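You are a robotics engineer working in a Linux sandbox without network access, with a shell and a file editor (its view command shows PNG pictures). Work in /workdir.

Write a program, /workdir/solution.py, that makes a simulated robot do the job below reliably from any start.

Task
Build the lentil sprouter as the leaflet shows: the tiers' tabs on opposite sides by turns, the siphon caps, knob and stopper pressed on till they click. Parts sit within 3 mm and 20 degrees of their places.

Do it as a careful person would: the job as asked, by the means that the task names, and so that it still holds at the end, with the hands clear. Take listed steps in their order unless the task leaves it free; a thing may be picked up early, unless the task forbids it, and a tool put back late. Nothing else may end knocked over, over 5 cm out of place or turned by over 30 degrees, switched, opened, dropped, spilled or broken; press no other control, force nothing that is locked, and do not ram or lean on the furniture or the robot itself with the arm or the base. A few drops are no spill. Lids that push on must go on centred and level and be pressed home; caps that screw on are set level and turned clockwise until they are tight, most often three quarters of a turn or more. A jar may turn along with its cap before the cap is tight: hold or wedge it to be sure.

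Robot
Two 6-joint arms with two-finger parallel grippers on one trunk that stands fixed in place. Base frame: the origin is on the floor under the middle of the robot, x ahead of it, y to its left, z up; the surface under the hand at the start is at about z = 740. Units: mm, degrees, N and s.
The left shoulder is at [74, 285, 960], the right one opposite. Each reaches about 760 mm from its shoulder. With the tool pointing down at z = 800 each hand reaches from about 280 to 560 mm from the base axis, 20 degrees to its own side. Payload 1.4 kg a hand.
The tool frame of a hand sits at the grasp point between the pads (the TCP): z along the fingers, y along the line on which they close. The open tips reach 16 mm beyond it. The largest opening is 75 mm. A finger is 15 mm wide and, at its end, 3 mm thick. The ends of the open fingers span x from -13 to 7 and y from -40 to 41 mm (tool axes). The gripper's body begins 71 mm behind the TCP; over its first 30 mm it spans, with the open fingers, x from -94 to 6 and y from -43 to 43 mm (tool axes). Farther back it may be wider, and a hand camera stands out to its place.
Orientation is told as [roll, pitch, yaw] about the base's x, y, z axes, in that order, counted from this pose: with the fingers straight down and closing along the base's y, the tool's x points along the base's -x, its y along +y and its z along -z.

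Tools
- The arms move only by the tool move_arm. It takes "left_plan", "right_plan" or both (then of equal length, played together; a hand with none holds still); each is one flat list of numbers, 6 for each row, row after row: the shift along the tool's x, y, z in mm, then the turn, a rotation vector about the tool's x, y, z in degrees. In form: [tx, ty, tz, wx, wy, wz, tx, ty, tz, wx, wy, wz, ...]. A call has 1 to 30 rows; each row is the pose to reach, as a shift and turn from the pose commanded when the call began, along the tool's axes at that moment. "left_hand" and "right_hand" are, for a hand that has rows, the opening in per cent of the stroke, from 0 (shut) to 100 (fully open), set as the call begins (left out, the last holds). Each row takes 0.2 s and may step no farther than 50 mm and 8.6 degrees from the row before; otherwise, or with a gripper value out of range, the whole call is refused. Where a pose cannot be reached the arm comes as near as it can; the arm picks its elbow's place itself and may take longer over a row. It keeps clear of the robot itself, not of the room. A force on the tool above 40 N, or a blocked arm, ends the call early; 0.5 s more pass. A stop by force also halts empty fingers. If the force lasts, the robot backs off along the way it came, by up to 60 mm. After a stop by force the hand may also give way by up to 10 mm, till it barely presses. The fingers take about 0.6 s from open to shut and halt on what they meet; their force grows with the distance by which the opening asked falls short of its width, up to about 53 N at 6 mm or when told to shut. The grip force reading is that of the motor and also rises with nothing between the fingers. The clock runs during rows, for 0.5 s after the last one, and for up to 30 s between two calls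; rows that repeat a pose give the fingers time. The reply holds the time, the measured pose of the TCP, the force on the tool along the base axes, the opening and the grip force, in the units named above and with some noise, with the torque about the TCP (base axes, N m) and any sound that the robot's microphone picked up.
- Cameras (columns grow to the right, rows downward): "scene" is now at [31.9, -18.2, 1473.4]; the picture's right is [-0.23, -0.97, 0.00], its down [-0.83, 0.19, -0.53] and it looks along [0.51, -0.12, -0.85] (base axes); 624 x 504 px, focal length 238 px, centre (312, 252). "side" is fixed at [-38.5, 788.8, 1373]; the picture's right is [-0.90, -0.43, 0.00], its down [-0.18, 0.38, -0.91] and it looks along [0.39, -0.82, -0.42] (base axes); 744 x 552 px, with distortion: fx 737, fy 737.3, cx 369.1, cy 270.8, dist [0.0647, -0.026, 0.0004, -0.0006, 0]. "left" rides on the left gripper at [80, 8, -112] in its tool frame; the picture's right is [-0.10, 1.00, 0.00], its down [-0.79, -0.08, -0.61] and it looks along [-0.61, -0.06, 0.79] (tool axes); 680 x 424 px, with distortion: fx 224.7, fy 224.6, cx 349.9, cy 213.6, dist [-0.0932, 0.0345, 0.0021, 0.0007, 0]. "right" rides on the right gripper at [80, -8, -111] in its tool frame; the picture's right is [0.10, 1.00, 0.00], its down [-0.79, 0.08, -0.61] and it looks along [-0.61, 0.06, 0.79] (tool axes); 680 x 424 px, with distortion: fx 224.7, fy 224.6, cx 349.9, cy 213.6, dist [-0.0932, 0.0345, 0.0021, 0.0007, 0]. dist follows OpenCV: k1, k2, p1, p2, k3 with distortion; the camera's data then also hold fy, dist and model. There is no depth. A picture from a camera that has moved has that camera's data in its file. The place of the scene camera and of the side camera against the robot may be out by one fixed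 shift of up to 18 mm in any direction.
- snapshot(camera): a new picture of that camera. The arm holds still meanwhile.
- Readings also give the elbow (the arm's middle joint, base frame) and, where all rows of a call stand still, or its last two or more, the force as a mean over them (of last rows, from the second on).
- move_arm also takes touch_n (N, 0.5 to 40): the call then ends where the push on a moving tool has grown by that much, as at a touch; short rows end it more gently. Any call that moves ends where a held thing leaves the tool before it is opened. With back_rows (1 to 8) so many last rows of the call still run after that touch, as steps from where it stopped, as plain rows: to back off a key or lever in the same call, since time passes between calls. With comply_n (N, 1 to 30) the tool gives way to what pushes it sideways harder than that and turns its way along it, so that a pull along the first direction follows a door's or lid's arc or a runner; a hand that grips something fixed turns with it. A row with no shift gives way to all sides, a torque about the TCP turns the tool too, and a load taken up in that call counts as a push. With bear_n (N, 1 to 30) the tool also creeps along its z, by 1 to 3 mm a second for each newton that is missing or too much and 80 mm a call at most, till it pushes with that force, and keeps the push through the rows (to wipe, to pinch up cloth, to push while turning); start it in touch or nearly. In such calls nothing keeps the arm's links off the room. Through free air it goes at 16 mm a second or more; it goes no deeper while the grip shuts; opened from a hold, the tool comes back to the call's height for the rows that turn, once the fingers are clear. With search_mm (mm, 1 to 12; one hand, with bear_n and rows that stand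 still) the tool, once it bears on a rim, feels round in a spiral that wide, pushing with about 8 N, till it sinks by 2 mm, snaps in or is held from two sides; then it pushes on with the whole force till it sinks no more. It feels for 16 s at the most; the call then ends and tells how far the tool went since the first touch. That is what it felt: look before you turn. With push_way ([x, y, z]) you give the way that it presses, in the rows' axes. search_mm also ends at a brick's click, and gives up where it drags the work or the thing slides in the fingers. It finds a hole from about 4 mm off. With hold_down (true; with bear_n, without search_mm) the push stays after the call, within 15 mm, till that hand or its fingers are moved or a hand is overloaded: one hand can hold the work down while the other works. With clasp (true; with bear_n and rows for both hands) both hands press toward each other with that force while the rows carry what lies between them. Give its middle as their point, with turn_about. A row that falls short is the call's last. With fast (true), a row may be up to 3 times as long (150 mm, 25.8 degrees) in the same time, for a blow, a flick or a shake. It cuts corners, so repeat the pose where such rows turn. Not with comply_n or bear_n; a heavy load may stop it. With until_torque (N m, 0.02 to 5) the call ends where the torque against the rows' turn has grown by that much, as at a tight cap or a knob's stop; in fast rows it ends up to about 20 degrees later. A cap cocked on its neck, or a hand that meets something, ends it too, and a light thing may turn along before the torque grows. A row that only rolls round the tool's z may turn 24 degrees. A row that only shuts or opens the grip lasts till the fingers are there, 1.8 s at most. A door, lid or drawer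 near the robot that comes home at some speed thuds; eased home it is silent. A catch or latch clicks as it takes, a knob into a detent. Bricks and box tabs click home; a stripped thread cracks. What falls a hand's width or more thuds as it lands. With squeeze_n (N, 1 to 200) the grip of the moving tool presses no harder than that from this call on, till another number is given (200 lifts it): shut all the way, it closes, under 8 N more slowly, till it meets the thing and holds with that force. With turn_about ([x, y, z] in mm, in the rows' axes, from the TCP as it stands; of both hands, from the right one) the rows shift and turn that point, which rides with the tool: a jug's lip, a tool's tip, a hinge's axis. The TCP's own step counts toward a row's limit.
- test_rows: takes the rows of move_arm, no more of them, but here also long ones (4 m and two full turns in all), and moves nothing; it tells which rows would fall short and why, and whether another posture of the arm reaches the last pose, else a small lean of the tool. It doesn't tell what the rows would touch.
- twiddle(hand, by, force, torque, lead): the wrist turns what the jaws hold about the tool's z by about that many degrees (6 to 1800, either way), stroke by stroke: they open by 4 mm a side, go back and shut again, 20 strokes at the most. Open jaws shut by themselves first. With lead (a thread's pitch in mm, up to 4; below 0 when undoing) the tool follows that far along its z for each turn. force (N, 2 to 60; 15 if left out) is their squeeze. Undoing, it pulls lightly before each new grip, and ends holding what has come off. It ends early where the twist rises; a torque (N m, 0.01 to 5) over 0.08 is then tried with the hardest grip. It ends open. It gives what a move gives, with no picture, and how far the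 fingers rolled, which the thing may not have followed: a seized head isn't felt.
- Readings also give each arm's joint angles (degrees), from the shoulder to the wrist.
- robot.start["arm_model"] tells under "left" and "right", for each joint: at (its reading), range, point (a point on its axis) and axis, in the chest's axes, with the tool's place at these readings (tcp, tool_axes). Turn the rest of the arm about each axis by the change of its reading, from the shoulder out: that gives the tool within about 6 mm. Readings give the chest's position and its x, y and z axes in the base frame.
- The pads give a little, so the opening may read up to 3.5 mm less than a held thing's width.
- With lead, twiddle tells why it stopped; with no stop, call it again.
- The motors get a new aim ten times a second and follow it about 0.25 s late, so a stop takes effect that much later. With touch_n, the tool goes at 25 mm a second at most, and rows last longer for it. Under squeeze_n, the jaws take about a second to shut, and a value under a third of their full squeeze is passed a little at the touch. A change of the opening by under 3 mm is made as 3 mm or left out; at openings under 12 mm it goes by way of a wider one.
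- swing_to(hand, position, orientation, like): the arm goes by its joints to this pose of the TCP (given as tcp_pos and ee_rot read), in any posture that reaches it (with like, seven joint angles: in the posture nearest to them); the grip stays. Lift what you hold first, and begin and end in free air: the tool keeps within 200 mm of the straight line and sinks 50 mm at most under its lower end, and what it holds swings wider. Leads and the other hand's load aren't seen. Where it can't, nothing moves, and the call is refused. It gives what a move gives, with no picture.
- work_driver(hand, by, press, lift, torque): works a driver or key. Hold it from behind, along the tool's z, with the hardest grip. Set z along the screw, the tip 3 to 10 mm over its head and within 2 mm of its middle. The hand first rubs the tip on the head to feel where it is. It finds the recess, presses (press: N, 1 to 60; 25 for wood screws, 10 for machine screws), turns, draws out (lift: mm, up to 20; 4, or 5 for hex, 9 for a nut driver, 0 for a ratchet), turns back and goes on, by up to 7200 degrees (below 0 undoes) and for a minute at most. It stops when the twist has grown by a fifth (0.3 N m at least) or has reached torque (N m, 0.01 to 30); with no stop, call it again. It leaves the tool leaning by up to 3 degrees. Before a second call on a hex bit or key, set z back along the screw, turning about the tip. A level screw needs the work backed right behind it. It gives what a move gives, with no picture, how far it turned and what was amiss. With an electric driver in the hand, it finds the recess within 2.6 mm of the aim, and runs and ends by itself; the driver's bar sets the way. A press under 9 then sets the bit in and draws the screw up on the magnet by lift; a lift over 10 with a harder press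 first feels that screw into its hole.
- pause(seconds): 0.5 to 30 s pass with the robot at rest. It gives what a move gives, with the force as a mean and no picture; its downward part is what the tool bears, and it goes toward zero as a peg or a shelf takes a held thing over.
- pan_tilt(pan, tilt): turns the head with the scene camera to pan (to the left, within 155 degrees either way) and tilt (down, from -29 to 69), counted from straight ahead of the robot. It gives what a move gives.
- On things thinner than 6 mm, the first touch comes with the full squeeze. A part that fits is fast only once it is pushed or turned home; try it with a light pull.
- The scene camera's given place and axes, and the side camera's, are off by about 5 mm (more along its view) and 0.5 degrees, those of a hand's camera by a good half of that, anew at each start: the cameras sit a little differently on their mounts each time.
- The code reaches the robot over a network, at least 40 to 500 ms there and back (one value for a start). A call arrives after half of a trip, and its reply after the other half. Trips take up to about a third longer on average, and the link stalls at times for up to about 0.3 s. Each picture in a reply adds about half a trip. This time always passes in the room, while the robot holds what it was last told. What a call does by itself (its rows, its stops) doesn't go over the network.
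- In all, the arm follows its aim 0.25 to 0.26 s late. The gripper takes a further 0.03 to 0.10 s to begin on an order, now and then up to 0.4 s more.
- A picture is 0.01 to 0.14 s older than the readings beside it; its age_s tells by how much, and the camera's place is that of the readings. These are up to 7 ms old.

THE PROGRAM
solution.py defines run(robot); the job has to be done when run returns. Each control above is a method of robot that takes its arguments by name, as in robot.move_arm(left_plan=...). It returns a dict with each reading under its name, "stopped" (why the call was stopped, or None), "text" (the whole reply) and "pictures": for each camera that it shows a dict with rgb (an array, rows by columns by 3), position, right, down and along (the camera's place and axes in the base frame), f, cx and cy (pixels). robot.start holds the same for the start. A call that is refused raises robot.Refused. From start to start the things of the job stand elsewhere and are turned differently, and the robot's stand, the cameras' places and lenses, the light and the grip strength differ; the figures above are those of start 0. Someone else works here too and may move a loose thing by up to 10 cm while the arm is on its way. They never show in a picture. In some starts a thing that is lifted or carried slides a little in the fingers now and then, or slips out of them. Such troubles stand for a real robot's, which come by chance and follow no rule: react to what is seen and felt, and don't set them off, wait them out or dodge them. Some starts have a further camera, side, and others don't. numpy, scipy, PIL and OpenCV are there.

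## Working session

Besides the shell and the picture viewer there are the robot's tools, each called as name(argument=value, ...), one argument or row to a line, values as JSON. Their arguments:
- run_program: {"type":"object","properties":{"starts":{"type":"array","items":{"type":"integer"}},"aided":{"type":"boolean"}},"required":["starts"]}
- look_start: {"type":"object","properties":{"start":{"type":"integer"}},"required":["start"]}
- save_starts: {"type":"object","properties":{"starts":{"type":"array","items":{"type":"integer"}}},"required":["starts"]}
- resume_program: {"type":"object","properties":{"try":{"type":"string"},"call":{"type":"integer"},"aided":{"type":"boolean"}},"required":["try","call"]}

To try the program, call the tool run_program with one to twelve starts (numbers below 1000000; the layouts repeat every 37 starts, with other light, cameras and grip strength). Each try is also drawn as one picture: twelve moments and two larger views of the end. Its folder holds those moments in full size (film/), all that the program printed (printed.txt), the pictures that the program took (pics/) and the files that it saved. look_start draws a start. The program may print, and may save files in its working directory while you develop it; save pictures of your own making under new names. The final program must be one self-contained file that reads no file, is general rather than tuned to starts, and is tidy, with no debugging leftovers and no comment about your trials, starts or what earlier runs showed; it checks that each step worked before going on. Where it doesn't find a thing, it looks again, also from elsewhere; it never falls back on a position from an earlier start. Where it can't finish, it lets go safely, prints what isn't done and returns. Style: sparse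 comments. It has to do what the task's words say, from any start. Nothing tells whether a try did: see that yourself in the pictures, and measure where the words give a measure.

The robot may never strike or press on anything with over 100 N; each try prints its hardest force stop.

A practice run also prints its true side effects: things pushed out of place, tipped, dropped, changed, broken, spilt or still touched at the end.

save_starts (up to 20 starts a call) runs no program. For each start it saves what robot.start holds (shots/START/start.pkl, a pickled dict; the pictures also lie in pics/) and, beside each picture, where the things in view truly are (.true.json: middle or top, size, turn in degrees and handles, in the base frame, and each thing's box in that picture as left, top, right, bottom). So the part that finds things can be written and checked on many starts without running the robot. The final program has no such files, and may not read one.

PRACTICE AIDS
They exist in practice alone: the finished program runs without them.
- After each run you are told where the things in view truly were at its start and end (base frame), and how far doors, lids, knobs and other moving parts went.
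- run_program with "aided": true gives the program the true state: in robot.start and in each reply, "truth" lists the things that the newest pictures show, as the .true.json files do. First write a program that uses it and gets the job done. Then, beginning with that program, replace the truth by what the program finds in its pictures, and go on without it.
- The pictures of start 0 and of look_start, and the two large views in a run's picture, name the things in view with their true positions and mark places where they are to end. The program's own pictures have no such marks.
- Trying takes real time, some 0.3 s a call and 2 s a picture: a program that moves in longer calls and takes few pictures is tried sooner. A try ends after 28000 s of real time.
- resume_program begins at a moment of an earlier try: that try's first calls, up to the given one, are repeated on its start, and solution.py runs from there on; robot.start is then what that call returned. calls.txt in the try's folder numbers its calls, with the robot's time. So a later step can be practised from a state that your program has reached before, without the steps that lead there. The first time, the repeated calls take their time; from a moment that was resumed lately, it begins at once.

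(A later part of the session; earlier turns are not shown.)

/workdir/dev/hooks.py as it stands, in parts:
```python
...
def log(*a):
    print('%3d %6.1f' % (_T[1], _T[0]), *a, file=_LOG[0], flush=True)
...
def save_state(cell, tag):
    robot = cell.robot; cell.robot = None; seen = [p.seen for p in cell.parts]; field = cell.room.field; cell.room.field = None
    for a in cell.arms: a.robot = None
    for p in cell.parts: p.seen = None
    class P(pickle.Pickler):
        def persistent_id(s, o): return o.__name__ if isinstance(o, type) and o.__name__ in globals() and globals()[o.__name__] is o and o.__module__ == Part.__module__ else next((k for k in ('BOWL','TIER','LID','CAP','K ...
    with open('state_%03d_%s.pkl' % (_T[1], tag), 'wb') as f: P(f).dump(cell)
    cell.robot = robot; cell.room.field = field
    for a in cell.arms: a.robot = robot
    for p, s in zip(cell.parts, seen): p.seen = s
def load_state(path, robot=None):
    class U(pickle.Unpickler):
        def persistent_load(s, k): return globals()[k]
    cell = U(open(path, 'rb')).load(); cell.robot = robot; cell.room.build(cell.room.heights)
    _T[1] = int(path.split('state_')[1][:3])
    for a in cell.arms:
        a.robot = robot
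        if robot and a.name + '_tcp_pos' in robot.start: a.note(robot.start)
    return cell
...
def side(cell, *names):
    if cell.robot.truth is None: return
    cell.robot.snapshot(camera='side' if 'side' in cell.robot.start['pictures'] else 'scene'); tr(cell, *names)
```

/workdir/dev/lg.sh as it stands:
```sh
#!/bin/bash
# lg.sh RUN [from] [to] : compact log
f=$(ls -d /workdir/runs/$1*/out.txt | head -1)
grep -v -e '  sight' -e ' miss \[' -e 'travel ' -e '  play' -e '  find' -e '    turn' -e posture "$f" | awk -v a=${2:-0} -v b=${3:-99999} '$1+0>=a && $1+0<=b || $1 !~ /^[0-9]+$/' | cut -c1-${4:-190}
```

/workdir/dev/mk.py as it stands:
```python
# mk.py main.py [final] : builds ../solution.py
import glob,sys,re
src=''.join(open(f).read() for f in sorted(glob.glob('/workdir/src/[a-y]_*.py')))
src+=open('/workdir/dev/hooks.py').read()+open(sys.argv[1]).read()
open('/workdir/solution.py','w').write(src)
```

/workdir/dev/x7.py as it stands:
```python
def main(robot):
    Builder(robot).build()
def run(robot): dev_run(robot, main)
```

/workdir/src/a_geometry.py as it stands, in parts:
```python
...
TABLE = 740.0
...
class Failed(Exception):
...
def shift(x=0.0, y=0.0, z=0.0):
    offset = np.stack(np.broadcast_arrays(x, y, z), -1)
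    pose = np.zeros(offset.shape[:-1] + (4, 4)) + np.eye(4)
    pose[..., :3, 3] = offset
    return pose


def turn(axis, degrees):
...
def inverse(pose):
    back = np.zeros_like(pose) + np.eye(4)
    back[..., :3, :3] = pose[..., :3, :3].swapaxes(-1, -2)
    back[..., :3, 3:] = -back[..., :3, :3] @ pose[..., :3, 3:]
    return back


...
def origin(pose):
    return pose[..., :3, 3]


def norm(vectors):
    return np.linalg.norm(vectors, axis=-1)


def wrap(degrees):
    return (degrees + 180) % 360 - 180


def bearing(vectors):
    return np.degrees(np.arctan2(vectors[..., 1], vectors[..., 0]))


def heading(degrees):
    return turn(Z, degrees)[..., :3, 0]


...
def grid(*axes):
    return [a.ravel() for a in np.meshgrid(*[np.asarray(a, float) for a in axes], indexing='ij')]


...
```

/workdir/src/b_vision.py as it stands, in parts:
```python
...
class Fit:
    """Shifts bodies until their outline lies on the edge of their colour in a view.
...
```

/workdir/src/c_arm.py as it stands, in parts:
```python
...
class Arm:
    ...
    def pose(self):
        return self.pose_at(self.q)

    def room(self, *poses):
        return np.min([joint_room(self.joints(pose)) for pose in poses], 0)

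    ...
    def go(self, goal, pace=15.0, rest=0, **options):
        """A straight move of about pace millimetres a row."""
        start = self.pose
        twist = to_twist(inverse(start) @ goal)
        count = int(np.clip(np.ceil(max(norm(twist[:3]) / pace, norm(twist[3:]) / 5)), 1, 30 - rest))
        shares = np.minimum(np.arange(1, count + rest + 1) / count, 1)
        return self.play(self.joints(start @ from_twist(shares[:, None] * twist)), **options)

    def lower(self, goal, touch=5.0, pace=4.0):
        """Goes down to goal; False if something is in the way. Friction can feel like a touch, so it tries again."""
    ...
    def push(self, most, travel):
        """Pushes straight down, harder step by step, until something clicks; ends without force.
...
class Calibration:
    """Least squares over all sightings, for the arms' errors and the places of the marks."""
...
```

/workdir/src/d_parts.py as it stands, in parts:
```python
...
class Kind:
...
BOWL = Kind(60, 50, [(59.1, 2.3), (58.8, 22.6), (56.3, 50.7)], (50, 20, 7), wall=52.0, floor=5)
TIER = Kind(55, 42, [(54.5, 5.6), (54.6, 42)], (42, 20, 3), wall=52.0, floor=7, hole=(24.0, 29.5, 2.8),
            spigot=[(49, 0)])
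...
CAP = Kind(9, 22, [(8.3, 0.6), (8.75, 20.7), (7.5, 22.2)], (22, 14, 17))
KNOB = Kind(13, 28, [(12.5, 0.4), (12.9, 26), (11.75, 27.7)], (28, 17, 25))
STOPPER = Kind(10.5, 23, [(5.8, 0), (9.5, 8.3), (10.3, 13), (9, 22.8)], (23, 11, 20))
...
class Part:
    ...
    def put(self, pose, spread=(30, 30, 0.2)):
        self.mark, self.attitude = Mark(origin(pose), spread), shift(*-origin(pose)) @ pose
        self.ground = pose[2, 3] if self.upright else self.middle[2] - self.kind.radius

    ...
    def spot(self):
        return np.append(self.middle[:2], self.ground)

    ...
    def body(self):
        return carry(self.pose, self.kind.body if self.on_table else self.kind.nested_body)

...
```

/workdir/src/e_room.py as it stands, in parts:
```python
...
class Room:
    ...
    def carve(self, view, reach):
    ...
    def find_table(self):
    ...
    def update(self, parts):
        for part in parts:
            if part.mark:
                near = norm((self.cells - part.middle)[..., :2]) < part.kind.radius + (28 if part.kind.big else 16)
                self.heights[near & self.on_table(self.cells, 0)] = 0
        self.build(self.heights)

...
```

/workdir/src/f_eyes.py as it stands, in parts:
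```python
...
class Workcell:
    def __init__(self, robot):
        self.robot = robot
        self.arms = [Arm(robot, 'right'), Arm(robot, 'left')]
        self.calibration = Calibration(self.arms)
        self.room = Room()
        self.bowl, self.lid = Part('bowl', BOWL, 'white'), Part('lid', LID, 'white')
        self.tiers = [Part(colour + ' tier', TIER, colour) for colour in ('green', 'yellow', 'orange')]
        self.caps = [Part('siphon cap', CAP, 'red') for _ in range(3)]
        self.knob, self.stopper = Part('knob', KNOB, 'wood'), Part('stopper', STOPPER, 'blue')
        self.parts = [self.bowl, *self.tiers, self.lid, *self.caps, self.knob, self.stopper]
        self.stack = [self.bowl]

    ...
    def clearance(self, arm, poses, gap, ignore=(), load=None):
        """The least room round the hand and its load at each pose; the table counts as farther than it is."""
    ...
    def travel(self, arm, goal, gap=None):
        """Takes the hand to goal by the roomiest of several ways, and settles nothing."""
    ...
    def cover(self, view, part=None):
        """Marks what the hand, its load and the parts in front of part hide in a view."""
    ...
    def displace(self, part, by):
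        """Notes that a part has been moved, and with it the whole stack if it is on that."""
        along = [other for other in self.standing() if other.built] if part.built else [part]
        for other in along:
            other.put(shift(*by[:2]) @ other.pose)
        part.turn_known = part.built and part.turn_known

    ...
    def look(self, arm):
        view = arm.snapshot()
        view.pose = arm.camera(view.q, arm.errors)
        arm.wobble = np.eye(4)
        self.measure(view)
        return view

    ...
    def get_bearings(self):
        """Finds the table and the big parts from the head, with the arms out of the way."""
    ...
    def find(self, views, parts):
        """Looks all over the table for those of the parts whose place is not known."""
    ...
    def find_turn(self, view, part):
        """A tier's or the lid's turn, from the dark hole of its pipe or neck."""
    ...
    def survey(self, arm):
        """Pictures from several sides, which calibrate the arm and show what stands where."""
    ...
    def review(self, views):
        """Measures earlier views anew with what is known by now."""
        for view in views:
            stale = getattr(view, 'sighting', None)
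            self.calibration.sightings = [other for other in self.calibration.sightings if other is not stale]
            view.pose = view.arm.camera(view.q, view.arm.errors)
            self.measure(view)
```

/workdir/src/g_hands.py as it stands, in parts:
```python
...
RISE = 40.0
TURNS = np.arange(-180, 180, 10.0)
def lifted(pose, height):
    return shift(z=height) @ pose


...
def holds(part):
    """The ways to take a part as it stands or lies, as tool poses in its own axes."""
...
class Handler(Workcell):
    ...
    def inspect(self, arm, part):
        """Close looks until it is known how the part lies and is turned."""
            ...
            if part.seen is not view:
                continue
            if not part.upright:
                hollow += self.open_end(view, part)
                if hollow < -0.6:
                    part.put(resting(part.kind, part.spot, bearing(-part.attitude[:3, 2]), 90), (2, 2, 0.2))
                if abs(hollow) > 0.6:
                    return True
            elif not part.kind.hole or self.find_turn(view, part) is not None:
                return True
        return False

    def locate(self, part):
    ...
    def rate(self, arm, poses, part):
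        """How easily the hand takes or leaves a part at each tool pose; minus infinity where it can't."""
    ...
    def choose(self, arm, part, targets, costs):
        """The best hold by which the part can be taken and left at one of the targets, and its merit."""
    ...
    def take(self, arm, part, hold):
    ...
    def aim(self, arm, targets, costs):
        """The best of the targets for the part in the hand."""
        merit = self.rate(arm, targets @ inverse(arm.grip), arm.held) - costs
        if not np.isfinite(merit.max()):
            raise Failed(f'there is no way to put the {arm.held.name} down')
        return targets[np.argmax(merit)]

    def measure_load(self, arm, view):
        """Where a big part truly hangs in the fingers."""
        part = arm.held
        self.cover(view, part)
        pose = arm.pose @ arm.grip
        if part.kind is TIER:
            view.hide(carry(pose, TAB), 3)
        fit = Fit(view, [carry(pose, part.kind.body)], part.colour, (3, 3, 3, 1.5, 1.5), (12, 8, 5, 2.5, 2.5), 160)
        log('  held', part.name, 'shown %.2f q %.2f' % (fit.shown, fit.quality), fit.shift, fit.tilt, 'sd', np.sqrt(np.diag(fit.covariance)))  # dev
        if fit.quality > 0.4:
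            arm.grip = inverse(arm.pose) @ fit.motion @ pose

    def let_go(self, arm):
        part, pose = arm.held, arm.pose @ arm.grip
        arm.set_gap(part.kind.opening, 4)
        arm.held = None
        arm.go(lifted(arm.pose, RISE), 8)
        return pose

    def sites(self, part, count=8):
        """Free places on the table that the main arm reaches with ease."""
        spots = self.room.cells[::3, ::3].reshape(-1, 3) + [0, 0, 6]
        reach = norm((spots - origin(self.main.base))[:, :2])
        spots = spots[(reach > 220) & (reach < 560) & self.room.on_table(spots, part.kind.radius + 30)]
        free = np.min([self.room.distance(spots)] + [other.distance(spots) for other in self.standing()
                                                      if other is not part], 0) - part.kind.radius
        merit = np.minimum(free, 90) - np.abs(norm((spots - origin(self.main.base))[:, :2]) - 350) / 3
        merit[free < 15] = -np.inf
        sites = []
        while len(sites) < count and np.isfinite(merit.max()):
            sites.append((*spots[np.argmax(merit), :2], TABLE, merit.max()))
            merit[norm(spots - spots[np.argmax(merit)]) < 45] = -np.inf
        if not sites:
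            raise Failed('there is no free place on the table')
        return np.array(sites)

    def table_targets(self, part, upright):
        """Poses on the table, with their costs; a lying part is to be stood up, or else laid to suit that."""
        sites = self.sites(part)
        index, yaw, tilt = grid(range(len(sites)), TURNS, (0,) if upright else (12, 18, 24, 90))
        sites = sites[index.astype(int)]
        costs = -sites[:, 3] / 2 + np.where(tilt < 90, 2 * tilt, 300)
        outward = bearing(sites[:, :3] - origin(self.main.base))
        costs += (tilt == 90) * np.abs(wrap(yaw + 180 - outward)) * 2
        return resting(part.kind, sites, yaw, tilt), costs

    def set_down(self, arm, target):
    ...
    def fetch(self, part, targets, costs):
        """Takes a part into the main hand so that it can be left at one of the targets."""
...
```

```bash
cd /workdir; cat > src/h_build.py <<'E'


# ---------------------------------------------------------------- the job

TRIES = 6
# How high the foot of the next part lies over that of the one it nests in, and how deep it nests.
STEP, NEST = {BOWL: 44.0, TIER: 36.0}, 6.0
# Push fits: where the foot of the part enters (x, z on what takes it), and how far it then sinks.
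FITS = {CAP: (24.0, 29.5, 19.5), KNOB: (0.0, 24.0, 13.0), STOPPER: (33.3, 20.5, 9.0)}


class Builder(Handler):
    def take_stock(self):
        self.get_bearings()
        self.main = self.active = min(self.arms, key=lambda arm: norm(self.bowl.middle - origin(arm.base)))
        views = self.survey(self.main)
        self.find(views, self.parts)
        self.review(views)
        self.room.heights[:] = np.inf
        for view in views:
            self.room.carve(view, 800)
        self.room.find_table()
        self.room.update(self.parts)
        for part in self.parts[1:5]:
            for view in views if part.mark else ():
                self.find_turn(view, part)

    def access(self, spot):
        """How well the other parts could be taken, each in its turn, with the stack growing at spot."""
        total = 0
        for part, height in zip(self.parts[1:], (50, 86, 122, 158, 158, 158, 158, 182, 200)):
            self.parts[0] = Part('stack', Kind(68, height, [(68, 0)], (0, 0, 0)), None)
            self.parts[0].put(shift(*spot))
            if part.mark:
                total += np.clip(self.rate(self.main, part.pose @ holds(part), part).max(), 0, 190)
        self.parts[0] = self.bowl
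        return total

    def place_bowl(self):
        """Brings the bowl nearer if it stands where the arm is too stretched for fine work."""
        arm, bowl = self.main, self.bowl
        self.locate(bowl)

        def strain(spot):
            return 1.5 * max(norm((spot - origin(arm.base))[:2]) - 460, 0)

        if strain(bowl.spot) > 100:
            spots = self.sites(bowl)[:, :3]
            gains = np.array([self.access(spot) - strain(spot) for spot in spots]) - self.access(bowl.spot) + strain(bowl.spot)
            log('bowl sites', spots, gains)  # dev
            if (gains > 60).any():
                targets, costs = shift(*spots[gains > 60].T) @ bowl.attitude, -gains[gains > 60]
                merit, hold = self.choose(arm, bowl, targets, costs)
                if np.isfinite(merit):
                    self.take(arm, bowl, hold)
                    self.set_down(arm, self.aim(arm, targets, costs))
                    self.locate(bowl)
        bowl.built = True

    def hover(self, targets, costs, back=0.0):
        """Holds the load over the best of the targets, given in the stack's top part, and sees that this is there."""
        arm, top = self.main, self.stack[-1]
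        for _ in range(3):
            before = shift(*top.mark.point)
            target = self.aim(arm, before @ targets, costs)
            tool = target @ inverse(arm.grip)
            self.travel(arm, lifted(shift(*-back * heading(bearing(-tool[:3, 0]))) @ tool, RISE))
            view = self.look(arm)
            if top.seen is not view:
                if not self.inspect(arm, top):
                    raise Failed(f'the {top.name} is not in sight')
                if norm(top.mark.point - origin(before)) < 3:
                    self.travel(arm, lifted(tool, RISE))
                    view = self.look(arm)
            if norm(top.mark.point - origin(before)) < 8:
                self.measure_load(arm, view)
                return shift(*top.mark.point) @ inverse(before) @ target, view
        raise Failed('the stack does not stay in its place')

    def find_way_in(self, entry, sink, play):
        """Pokes about entry, always where the opening is likeliest to be, until the held part sinks in."""
        arm = self.main
        offsets = np.column_stack(grid(np.arange(-7, 7.1, 0.5), np.arange(-7, 7.1, 0.5), [0]))
        chance = np.exp(-norm(offsets) / 1.2)
        covers = norm(offsets[:, None] - offsets) < play
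        for _ in range(14):
            goal = shift(*offsets[np.argmax(covers @ chance)]) @ entry @ inverse(arm.grip)
            for height in (12, 7, 3.5):
                if height < arm.pose[2, 3] - goal[2, 3] + 4:
                    arm.go(lifted(goal, height), 6)
            arm.lower(lifted(goal, -sink - 3), 4, 2)
            reached = origin(arm.pose @ arm.grip - entry)
            log('poke', offsets[np.argmax(covers @ chance)], reached); side(self, arm.held.name, self.stack[-1].name)  # dev
            if reached[2] < -3.5:
                return
            chance *= 1 - 0.85 * (norm((offsets - reached)[:, :2]) < play)
            arm.go(lifted(arm.pose, 9 - reached[2]))
        raise Failed(f'the {arm.held.name} does not go in')

    def stack_on(self, part, yaw):
        arm, beneath = self.main, self.stack[-1]
        seats = shift(z=STEP[beneath.kind]) @ turn(Z, yaw + TURNS)
        costs = np.where(TURNS == 0, 0, 100 + np.abs(TURNS))
        for _ in range(4):
            self.fetch(part, shift(*beneath.mark.point) @ seats, costs)
            seat, _ = self.hover(seats, costs)
            save_state(self, 'over_' + part.name.split()[0])  # dev
            self.find_way_in(lifted(seat, NEST), NEST, 2.0)
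            self.let_go(arm)
            part.put(seat, (5, 5, 0.5))
            if not self.inspect(arm, part):
                raise Failed(f'the {part.name} is not on the stack')
            self.cover(part.seen, part)
            fit = Fit(part.seen, [part.body()], part.colour, (3, 3, 3, 3, 3), count=160)
            miss = origin(fit.motion @ part.pose - shift(*beneath.mark.point) @ seats[0])
            log('nested', miss, 'tilt', fit.tilt, 'q %.2f' % fit.quality, 'yaw %.1f of %.1f' % (part.yaw, wrap(yaw))); side(self, part.name, beneath.name)  # dev
            if norm(fit.tilt) < 2 and norm(miss) < 4 and abs(wrap(part.yaw - yaw)) < 8:
                part.built = True
                self.stack.append(part)
                return
        raise Failed(f'the {part.name} does not sit right')

    def press_on(self, part):
        arm, base = self.main, self.stack[-1]
        x, z, sink = FITS[part.kind]

        def seats():
            return base.attitude @ shift(x, 0, z - sink) @ turn(Z, TURNS)

        self.fetch(part, shift(*base.mark.point) @ seats(), 0 * TURNS)
        seat, view = self.hover(seats(), 0 * TURNS, 10)
        entry = lifted(seat, sink)
        hole = self.find_turn(view, base) if x else None
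        if hole is not None:
            log('entry', hole - origin(entry))  # dev
            entry[:3, 3] = hole
        self.entry = entry; save_state(self, 'over_' + part.name.split()[-1])  # dev
        arm.clicked = False
        self.find_way_in(entry, sink, 1.5)
        if not arm.clicked:
            arm.push(30, sink)
        log('pushed', arm.clicked, origin(arm.pose @ arm.grip - entry))  # dev
        self.let_go(arm)
        part.put(lifted(entry, -sink))
        side(self, part.name, base.name)  # dev
        if not arm.clicked:
            raise Failed(f'the {part.name} did not click')
        part.built = True
        self.displace(base, np.zeros(2))

    def add_cap(self):
        loose = [cap for cap in self.caps if not cap.built]
        self.press_on(min(loose, key=lambda cap: (not cap.mark, bool(cap.mark) and not cap.upright)))

    def free_hand(self):
        """Backs off from what the hand was doing, and puts down what it holds."""
        arm = self.active
        if arm.room(lifted(arm.pose, RISE)) > -5 and self.clearance(arm, arm.pose, arm.gap) < 25:
            arm.go(lifted(arm.pose, RISE), 8)
        if arm.held:
            upright = (arm.pose @ arm.grip)[2, 2] > 0.9
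            self.set_down(arm, self.aim(arm, *self.table_targets(arm.held, upright)))

    def persist(self, step, *arguments):
        for attempt in range(TRIES):
            try:
                if attempt:
                    self.free_hand()
                step(*arguments)
                save_state(self, 'done')  # dev
                return
            except Failed as trouble:
                print(f'Trouble: {trouble}.')
                log('TROUBLE', trouble)  # dev
        raise Failed('it went wrong too often')

    def build(self):
        if not self.main:  # dev
            self.persist(self.take_stock)
        if not self.bowl.built:  # dev
            self.persist(self.place_bowl)
        yaw = self.room.depth - 90
        for tier in self.tiers:
            if not tier.built:  # dev
                self.persist(self.stack_on, tier, yaw)
            if sum(cap.built for cap in self.caps) <= self.tiers.index(tier):  # dev
                self.persist(self.add_cap)
            yaw = tier.yaw + 180
        if not self.lid.built:  # dev
            self.persist(self.stack_on, self.lid, self.tiers[-1].yaw)
        for part in self.knob, self.stopper:
            if not part.built:  # dev
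                self.persist(self.press_on, part)
        self.persist(self.park, self.main)
E
python - <<'E'
def sub(p,a,b,n=1):
    s=open(p).read(); assert s.count(a)>=1,(p,a); open(p,'w').write(s.replace(a,b))
p='src/f_eyes.py'
sub(p,"        self.calibration = Calibration(self.arms)\n","        self.main, self.active = None, self.arms[0]\n        self.calibration = Calibration(self.arms)\n")
p='src/g_hands.py'
sub(p,"elif not part.kind.hole or self.find_turn","elif part.built or not part.kind.hole or self.find_turn")
sub(p,"""        if not sites:
            raise Failed('there is no free place on the table')
        return np.array(sites)""","""        return np.reshape(sites, (-1, 4))""")
sub(p,"""        sites = self.sites(part)
""","""        sites = self.sites(part)
        if not len(sites):
            raise Failed('there is no free place on the table')
""")
sub(p,"        if fit.quality > 0.4:\n","        if fit.quality > 0.5 and part.kind.big:\n")
p='dev/hooks.py'
sub(p,"    _T[1] = int(path","    for p in cell.parts: p.__dict__.setdefault('ground', TABLE)\n    _T[1] = int(path")
sub(p,"        a.robot = robot\n        if robot","        a.robot = robot; a.__dict__.setdefault('clicked', False)\n        if robot")
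E
cd dev; python mk.py x7.py
```

```text
(no output)
```

run_program(
  starts=[10],
  aided=true,
)

```text
start 10: the program ran to its end; ended at 831 s after 579 calls; force stops 0; side effects: none; picture: runs/022_start10/film.png
truly, at the start (base frame, mm): sprouter catch bowl middle [508.0, -189.0, 765.0], turned -89.0 degrees; green sprouting tier middle [540.0, -360.0, 761.0], turned -9.0 degrees; yellow sprouting tier middle [373.0, 36.0, 761.0], turned 41.0 degrees; orange sprouting tier middle [535.0, -17.0, 761.0], turned 11.0 degrees; sprouter lid middle [328.0, -393.0, 752.0], turned -152.0 degrees; siphon cap middle [348.0, -115.0, 749.0], turned -3.0 degrees; siphon cap middle [360.0, -194.0, 751.0], turned -66.0 degrees; siphon cap middle [429.0, -278.0, 749.0], turned -156.0 degrees; wooden lid knob middle [292.0, -126.0, 754.0], turned 167.0 degrees; filler stopper middle [282.0, -216.0, 752.0], turned -148.0 degrees; vent cap middle [307.0, 188.0, 748.0], turned -89.0 degrees; stuffer crosshead middle [401.0, 250.0, 751.0], turned -85.0 degrees; hand wheel middle [497.0, 186.0, 752.0], turned -89.0 degrees; wing nut middle [310.0, 328.0, 750.0], turned -59.0 degrees; stuffer piston middle [541.0, 282.0, 822.0], turned -149.0 degrees
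truly, at the end (base frame, mm): sprouter catch bowl middle [508.0, -189.0, 765.0], turned -89.0 degrees; green sprouting tier middle [509.0, -200.0, 805.0], turned -90.0 degrees; yellow sprouting tier middle [509.0, -181.0, 841.0], turned 90.0 degrees; orange sprouting tier middle [510.0, -200.0, 877.0], turned -89.0 degrees; sprouter lid middle [510.0, -190.0, 904.0], turned -87.0 degrees; siphon cap middle [509.0, -167.0, 841.0], turned 154.0 degrees; siphon cap middle [509.0, -214.0, 805.0], turned 53.0 degrees; siphon cap middle [511.0, -214.0, 877.0], turned 15.0 degrees; wooden lid knob middle [510.0, -190.0, 916.0], turned -105.0 degrees; filler stopper middle [512.0, -225.0, 915.0], turned -129.0 degrees; wing nut middle [309.0, 413.0, 750.0], turned -119.0 degrees; wing nut middle [310.0, 328.0, 750.0], turned -59.0 degrees; stuffing nozzle middle [339.0, 514.0, 751.0], turned -89.0 degrees; vent cap middle [307.0, 188.0, 748.0], turned -89.0 degrees; stuffer crosshead middle [401.0, 250.0, 751.0], turned -85.0 degrees; piston seal middle [401.0, 640.0, 745.0], turned -89.0 degrees
Trouble: the siphon cap cannot be brought to its place.
Trouble: the lid does not go in.
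calls 579 time 830.6 cpu 41
```

View /workdir/runs/022_start10/film.png

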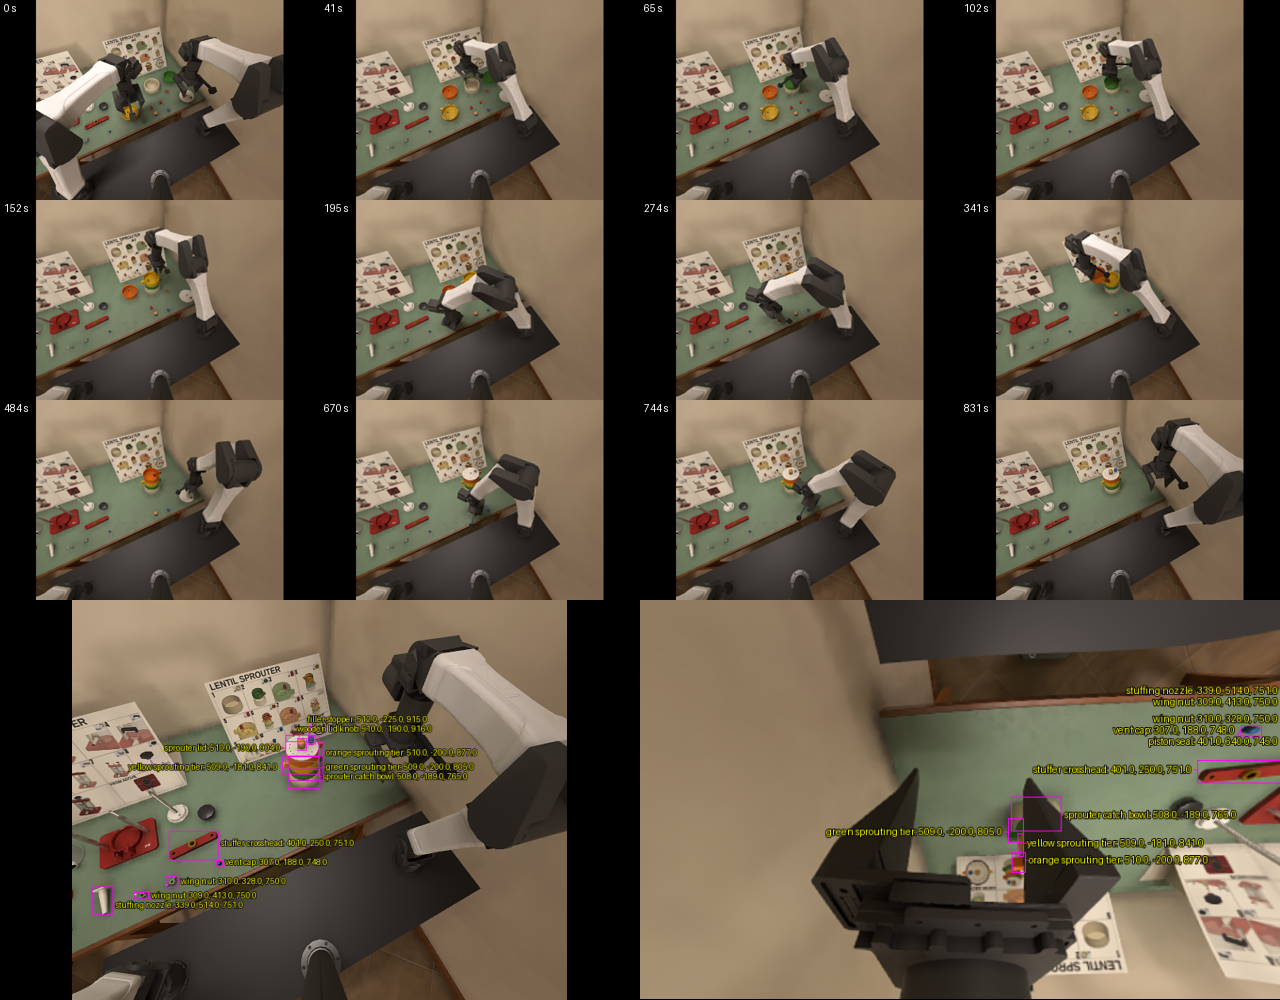

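```bash
cd /workdir; dev/lg.sh 022 0 9999 150 | grep -v TRUTH
```

```text
  0    0.0 table 1.5 248.4734437818582 [-513.86  408.9 ]
  3    7.1 table 1.0 248.52847663575142 [-508.16  621.92]
 15   29.0 mount right [[ 1.68  1.82 -2.2 ]
 [ 1.52  1.84 -2.32]
 [ 1.62  1.86 -2.25]
 [ 1.6   1.86 -2.18]
 [ 1.47  1.86 -2.45]
 [ 1.47  1.9  -2.18]]
 15   29.0 table 0.5 243.67850596269116 [-503.89  558.46]
 19   43.4 choose right green tier 376 merit 254 of 469, cost 0 lean 10 [-13.04  54.97  68.88  44.31  88.82 -12.99] [ 13.73  34.8   93.88  49.79 101.1
 26   51.9 grip green tier [-0.67 -0.12  0.07 -0.03  0.34 -0.11]
 29   58.6   held green tier shown 0.77 q 0.94 [-1.02  0.78  2.6 ] [ 0.7  -0.89] sd [0.32 0.21 0.41 0.25 0.42]
 34   66.2 poke [0. 0. 0.] [ 0.15 -0.41 -5.97]
 39   75.5 nested [ 1.28 -0.87 -0.77] tilt [0.63 0.59] q 0.86 yaw -91.0 of -89.5
 42   78.6 choose right siphon cap 250 merit 253 of 381, cost -0 lean 10 [ 18.62  26.7  123.79  23.53 100.33  69.91] [ 12.5   45.46  76.94  47.47  85.
 50   90.5 grip siphon cap [-0.6   0.71  0.16 -0.01 -0.26  0.42]
 54   99.8   held siphon cap shown 0.41 q 0.56 [ 0.79  2.78 -3.67] [ 0.68 -0.46] sd [ 1.69  5.53  5.47 11.49  5.58]
 60  110.0 poke [0. 0. 0.] [  0.22   0.33 -16.16]
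 62  111.3     push 5.0 lead [-0.09  0.1   0.25 -0.01 -0.22  0.02] off [-0.09  0.88 -1.38] F [-1.1 -0.5  3.3]
 63  112.2 HEARD snap
 63  112.2     push 7.5 lead [-0.15  0.58 -0.19  0.39 -0.39  0.02] off [-0.6   1.16 -2.42] F [1.4 0.2 7.8]
 64  114.0 pushed True [ -0.06   1.57 -17.81]
 69  121.1 choose right yellow tier 480 merit 254 of 469, cost 0 lean 10 [ 48.16  37.74  99.82  41.11 100.59  99.  ] [ 7.54 40.88 75.5  51.51 92.76 10
 78  135.2 grip yellow tier [0.   1.06 0.51 0.12 0.06 0.18]
 81  140.6   held yellow tier shown 0.68 q 0.93 [-0.96  0.    0.51] [ 0.57 -0.13] sd [0.25 0.28 0.41 0.39 0.32]
 86  148.2 poke [0. 0. 0.] [-0.19 -0.74 -4.5 ]
 91  154.0 nested [0.59 0.48 0.6 ] tilt [0.2  0.47] q 0.96 yaw 90.9 of 89.0
 94  157.7     end [ 341.31 -113.53  749.19] facing -0.60 width 12.0 ratio 0.33
 94  157.7 choose right siphon cap 10 merit 226 of 445, cost -4 lean 42 [ 45.91  22.68 144.47 -19.68 121.46  43.76] [ 67.09  59.45  75.2   61.42 114.0
101  168.4 grip siphon cap [-1.22 -0.    5.78 -0.36  0.1  -0.05]
107  181.2 set down [-0.51 -2.31 13.79]
113  189.0 choose right siphon cap 222 merit 238 of -inf, cost -0 lean -5 [ 61.24  44.4   94.23  41.92  94.54 -48.02] [ 24.78  50.71  61.25  67.7   95
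113  189.0 choose right siphon cap 222 merit 253 of 508, cost -40 lean 10 [ 55.97  36.41 106.32  32.18  81.05 -73.12] [ 51.81  35.72 107.9   25.28  95
121  202.2 grip siphon cap [ 1.02  0.37 -0.87  0.1  -0.3  -0.31]
127  215.0 set down [ 0.09  0.4  -0.73]
133  222.0 choose right siphon cap 239 merit 238 of -inf, cost -0 lean -5 [46.53 44.93 93.58 42.48 87.07 46.99] [ 24.93  50.43  61.7   67.61  95.61 -6
133  222.0 choose right siphon cap 239 merit 253 of 508, cost -40 lean 10 [ 52.09  35.82 107.64  25.31  95.59  32.43] [ 51.99  35.85 107.58  25.34  95
141  233.7 grip siphon cap [ 1.36  0.5   0.37  0.14 -0.31  0.32]
147  242.2 set down [ 0.68  0.18 -0.39]
153  249.3 choose right siphon cap 240 merit 238 of -inf, cost -0 lean -5 [46.37 45.05 93.41 42.52 87.07 47.31] [ 24.91  50.43  61.73  67.58  95.65 -6
153  249.3 choose right siphon cap 240 merit 253 of 508, cost -40 lean 10 [ 51.94  35.99 107.4   25.42  95.66  32.75] [ 51.99  35.88 107.59  25.32  95
160  260.0 grip siphon cap [ 0.97  0.35 -0.24 -0.05 -0.15  0.26]
166  268.2 set down [ 0.09  0.6  -0.74]
170  272.1 TROUBLE the siphon cap cannot be brought to its place
173  277.1 choose right siphon cap 240 merit 253 of 381, cost -0 lean 10 [ 54.67  35.89 107.24  35.51  80.84 -94.54] [ 15.84  45.95  67.37  61.46 100.
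181  290.0 grip siphon cap [-1.5   0.87 -0.75  0.24  0.17 -0.11]
185  302.7   held siphon cap shown 0.42 q 0.55 [ 2.78 -4.68 -5.59] [-1.82  0.08] sd [3.65 5.29 6.07 9.8  6.17]
190  311.6 poke [0. 0. 0.] [  0.28  -0.52 -18.53]
192  312.9     push 5.0 lead [ 0.1  -0.02  0.61 -0.35  0.37  0.05] off [ 0.29 -0.58 -0.84] F [-1.3 -0.1  3.6]
193  313.8 HEARD snap
193  313.8     push 7.5 lead [0.12 0.35 0.21 0.1  0.58 0.11] off [ 0.19 -0.59 -1.98] F [1.4 0.7 6.7]
194  315.6 pushed True [  0.67  -0.57 -19.76]
199  324.3 choose right orange tier 163 merit 252 of 467, cost 0 lean 20 [ 35.51  53.17  72.26  35.65  79.08 -32.04] [ 20.74  45.34  59.34  59.18 106.
208  336.3 grip orange tier [-1.1  -1.9   0.7  -0.25  0.1  -0.11]
212  345.1   held orange tier shown 0.77 q 0.92 [0.56 0.55 0.23] [-0.44  0.4 ] sd [0.16 0.29 0.3  0.33 0.18]
217  353.0 poke [0. 0. 0.] [ 0.41  0.17 -6.54]
222  360.0 nested [ 2.9  -0.9   0.41] tilt [-0.31  0.1 ] q 0.93 yaw -89.1 of -89.1
225  363.9     end [ 427.41 -278.82  749.43] facing -0.71 width 14.4 ratio 0.16
225  363.9 choose right siphon cap 3 merit 234 of -16, cost 441 lean 42 [ -2.12  24.54 144.98 -30.84  74.67 -17.45] [  39.6    43.37  101.47   43.26  
233  373.8 grip siphon cap [ 1.58  0.   -1.24  0.14  0.3   0.09]
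240  389.3 set down [-1.1   0.47 -1.79]
246  396.2     end [300.86  -5.22 748.99] facing -0.74 width 15.1 ratio 0.10
246  396.2 choose right siphon cap 27 merit 232 of 451, cost -4 lean -24 [ 69.95  47.17  98.59  39.39 113.32 -67.68] [ 57.12  25.85 148.67 -43.99 102.
253  411.7 grip siphon cap [ 0.86  0.   -0.78  0.1   0.08  0.08]
258  422.1 set down [ 1.45 -1.53 36.84]
264  429.0 choose right siphon cap 233 merit 247 of 373, cost -0 lean 20 [  49.22   36.14  106.74   39.63   71.43 -102.62] [ 13.67  40.94  67.55  66.0
272  442.3 grip siphon cap [-0.22  0.61 -0.66 -0.04 -0.01 -0.01]
276  455.4   held siphon cap shown 0.44 q 1.00 [ 0.57 -1.11 -1.71] [-0.57  0.45] sd [1.26 1.77 1.47 4.11 3.06]
281  464.0 poke [0. 0. 0.] [  0.01   0.36 -17.66]
283  465.3     push 5.0 lead [ 0.07  0.13  0.42  0.05 -0.34 -0.3 ] off [-0.11 -0.37 -0.56] F [-1.1 -1.1  4.1]
284  466.5     push 7.5 lead [-0.05  0.1   0.84 -0.07 -0.46 -0.36] off [-0.19  0.7  -0.93] F [ 1.8 -0.5  8.4]
285  467.4     push 10.0 lead [-0.05  0.28  0.82  0.16 -0.64 -0.37] off [-0.39  0.7  -1.43] F [ 0.2 -0.3  9.7]
286  468.3 HEARD snap
286  468.3     push 12.5 lead [-0.08  0.41  0.78  0.37 -0.75 -0.35] off [-0.99  1.   -2.6 ] F [ 0.5 -1.4  8.3]
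287  470.1 pushed True [ -0.5    1.1  -18.78]
292  478.4 choose right lid 213 merit 238 of 453, cost 0 lean 15 [-18.46  17.72 135.9   17.31 104.98  64.59] [14.47 37.69 65.9  61.56 99.12 33.61]
299  490.2 grip lid [-0.19 -0.53 -0.12 -0.12  0.28  0.17]
302  495.9   held lid shown 0.84 q 0.58 [-0.73  0.71  3.51] [-0.86 -5.19] sd [0.29 0.18 0.44 0.53 0.51]
307  503.3 poke [0. 0. 0.] [ 0.66  0.32 -1.54]
314  510.3 poke [-1. -1.  0.] [-1.16 -1.08 -2.66]
321  517.5 poke [-1.5  2.   0. ] [-1.67  2.05 -2.53]
328  525.0 poke [ 2.  -1.5  0. ] [ 0.18 -0.24 -2.56]
334  531.0 poke [ 2. -2.  0.] [-0.54 -1.36 -2.47]
341  538.0 poke [ 3.  -1.5  0. ] [ 4.04 -1.83  2.3 ]
348  545.2 poke [2.  2.5 0. ] [ 0.09  1.55 -2.31]
355  552.1 poke [ 1. -3.  0.] [ 1.77 -2.74  1.75]
362  559.3 poke [3. 2. 0.] [-0.46  1.53 -1.64]
369  566.6 poke [3. 2. 0.] [ 0.25  1.77 -2.73]
376  573.6 poke [3.5 1.  0. ] [4.28 0.92 3.26]
383  580.8 poke [-4.  -0.5  0. ] [-2.99  0.28 -2.95]
391  589.1 poke [-2.  -3.5  0. ] [-1.4  -2.51 -1.7 ]
397  594.7 poke [2.  3.5 0. ] [1.35 3.46 3.31]
399  596.0 TROUBLE the lid does not go in
404  606.8 set down [0.24 0.04 2.44]
410  616.5 choose right lid 250 merit 238 of 453, cost 0 lean 15 [ -8.33  22.26 128.52  28.45 106.58  98.  ] [14.53 37.53 66.11 60.2  96.9  23.89]
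418  629.9 grip lid [ 0.1   0.55  0.22 -0.13 -0.11 -0.15]
422  638.8   held lid shown 0.83 q 0.58 [-0.45  0.1  -0.27] [-0.14 -3.52] sd [0.31 0.17 0.55 0.51 0.58]
429  648.8 poke [0. 0. 0.] [ 0.38  0.55 -6.08]
434  654.6 nested [1.43 2.05 0.17] tilt [-0.21 -0.27] q 0.74 yaw -91.0 of -89.1
437  659.2 choose right knob 218 merit 252 of 427, cost -0 lean 15 [ 39.74  20.78 132.04  21.61 105.42  80.14] [ 14.18  38.6   62.67  64.47  82.55 -33
445  671.9 grip knob [-0.53  0.45 -0.68  0.22  0.12  0.05]
448  678.8   held knob shown 0.54 q 1.00 [ 0.49  0.52 -0.23] [0.08 0.06] sd [0.78 1.08 1.03 2.47 1.81]
453  685.7 poke [0. 0. 0.] [ 1.54  1.41 -0.36]
460  693.0 poke [-0.5  0.   0. ] [-0.26  0.61 -1.96]
467  699.8 poke [ 0.5 -1.5  0. ] [-1.09 -2.53 -0.52]
474  707.1 poke [ 0.5 -1.   0. ] [ 1.3   0.21 -1.63]
482  715.7 poke [-1.  -0.5  0. ] [ 0.53  0.49 -1.59]
489  724.0 poke [-1.  -0.5  0. ] [  0.15  -0.   -12.41]
491  725.3     push 5.0 lead [ 0.13 -0.04  0.51  0.21  0.07 -0.02] off [ 0.18 -0.89 -1.45] F [1.2 0.2 7.2]
492  726.3     push 7.5 lead [ 0.09  0.44  0.19  0.66  0.04 -0.08] off [-0.52 -0.78 -2.18] F [2.5 0.5 9.8]
493  727.2     push 10.0 lead [ 0.13  0.6   0.25  1.    0.12 -0.05] off [-0.23 -0.89 -2.89] F [ 1.  -0.2 11.6]
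494  728.2     push 12.5 lead [ 0.08  0.47  0.87  0.76  0.1  -0.06] off [-0.32 -0.59 -3.25] F [-1.1 -0.1  9.8]
495  729.1 HEARD snap
495  729.1     push 15.0 lead [0.05 0.71 0.63 1.23 0.13 0.01] off [-0.72 -0.39 -4.36] F [ 0.3 -0.5 14.4]
496  730.9 pushed True [  0.1   -0.43 -15.06]
501  738.6 choose right stopper 190 merit 247 of 359, cost -0 lean 20 [ 27.51  11.61 145.1   19.5  110.98  88.08] [  8.17  34.09  69.67  61.51  75.74 
508  750.8 grip stopper [-0.08  0.13  0.79 -0.03  0.11 -0.05]
511  756.4   held stopper shown 0.46 q 1.00 [ 3.2  -2.09 -3.68] [-0.26 -0.45] sd [1.57 1.12 1.41 2.2  3.68]
511  756.4 entry [-1.03  0.63  0.  ]
516  763.7 poke [0. 0. 0.] [ 1.25 -0.68 -0.13]
522  769.2 poke [-0.5  0.5  0. ] [-0.67  0.88  0.34]
529  776.3 poke [-1.5 -1.   0. ] [-2.62 -0.37  0.34]
536  783.4 poke [-0.5 -2.   0. ] [-0.99 -1.91 -0.24]
543  790.5 poke [1.5 2.  0. ] [ 0.44  2.44 -0.51]
550  797.6 poke [2. 1. 0.] [2.56 0.34 0.29]
557  805.0 poke [0. 0. 0.] [ 0.85 -0.14  0.  ]
564  812.9 poke [ 1.5 -3.   0. ] [ 1.99 -3.16 -7.83]
566  814.2     push 5.0 lead [ 0.02  0.63 -0.44  1.2  -0.21  0.19] off [-0.4  -0.09 -0.65] F [ 0.7 -0.1  4.5]
567  815.1     push 7.5 lead [ 0.01  0.78 -0.42  1.59 -0.36  0.17] off [-0.5   0.   -1.55] F [-1.4 -1.2  6.1]
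568  816.0     push 10.0 lead [ 0.01  0.88 -0.17  1.75 -0.54  0.25] off [-0.61 -0.19 -2.04] F [-0.2  0.   9.9]
569  817.0     push 12.5 lead [-0.03  1.07 -0.09  2.05 -0.56  0.21] off [-0.89  0.5  -2.23] F [ 0.3  0.1 12.9]
570  817.9     push 15.0 lead [-0.1   1.19 -0.03  2.36 -0.76  0.21] off [-1.19  0.79 -2.72] F [-0.8 -0.4 13.6]
571  818.9     push 17.5 lead [-0.11  1.34  0.08  2.59 -0.83  0.17] off [-1.58  1.1  -3.11] F [ 0.4 -0.3 15.6]
572  819.8     push 20.0 lead [ 0.07  1.56 -0.04  3.13 -0.92  0.18] off [-1.41 -0.17 -3.81] F [-0.3  0.1 18.9]
573  820.8     push 22.5 lead [ 0.01  1.72  0.09  3.3  -1.01  0.27] off [-2.11  0.33 -4.29] F [ 0.2  0.  20.5]
574  821.7 HEARD snap
574  821.7     push 25.0 lead [ 0.06  1.82  0.08  3.57 -1.05  0.25] off [-2.82  0.15 -5.55] F [ 0.6 -0.4 21. ]
575  823.6 pushed True [  2.08  -3.62 -10.05]
```

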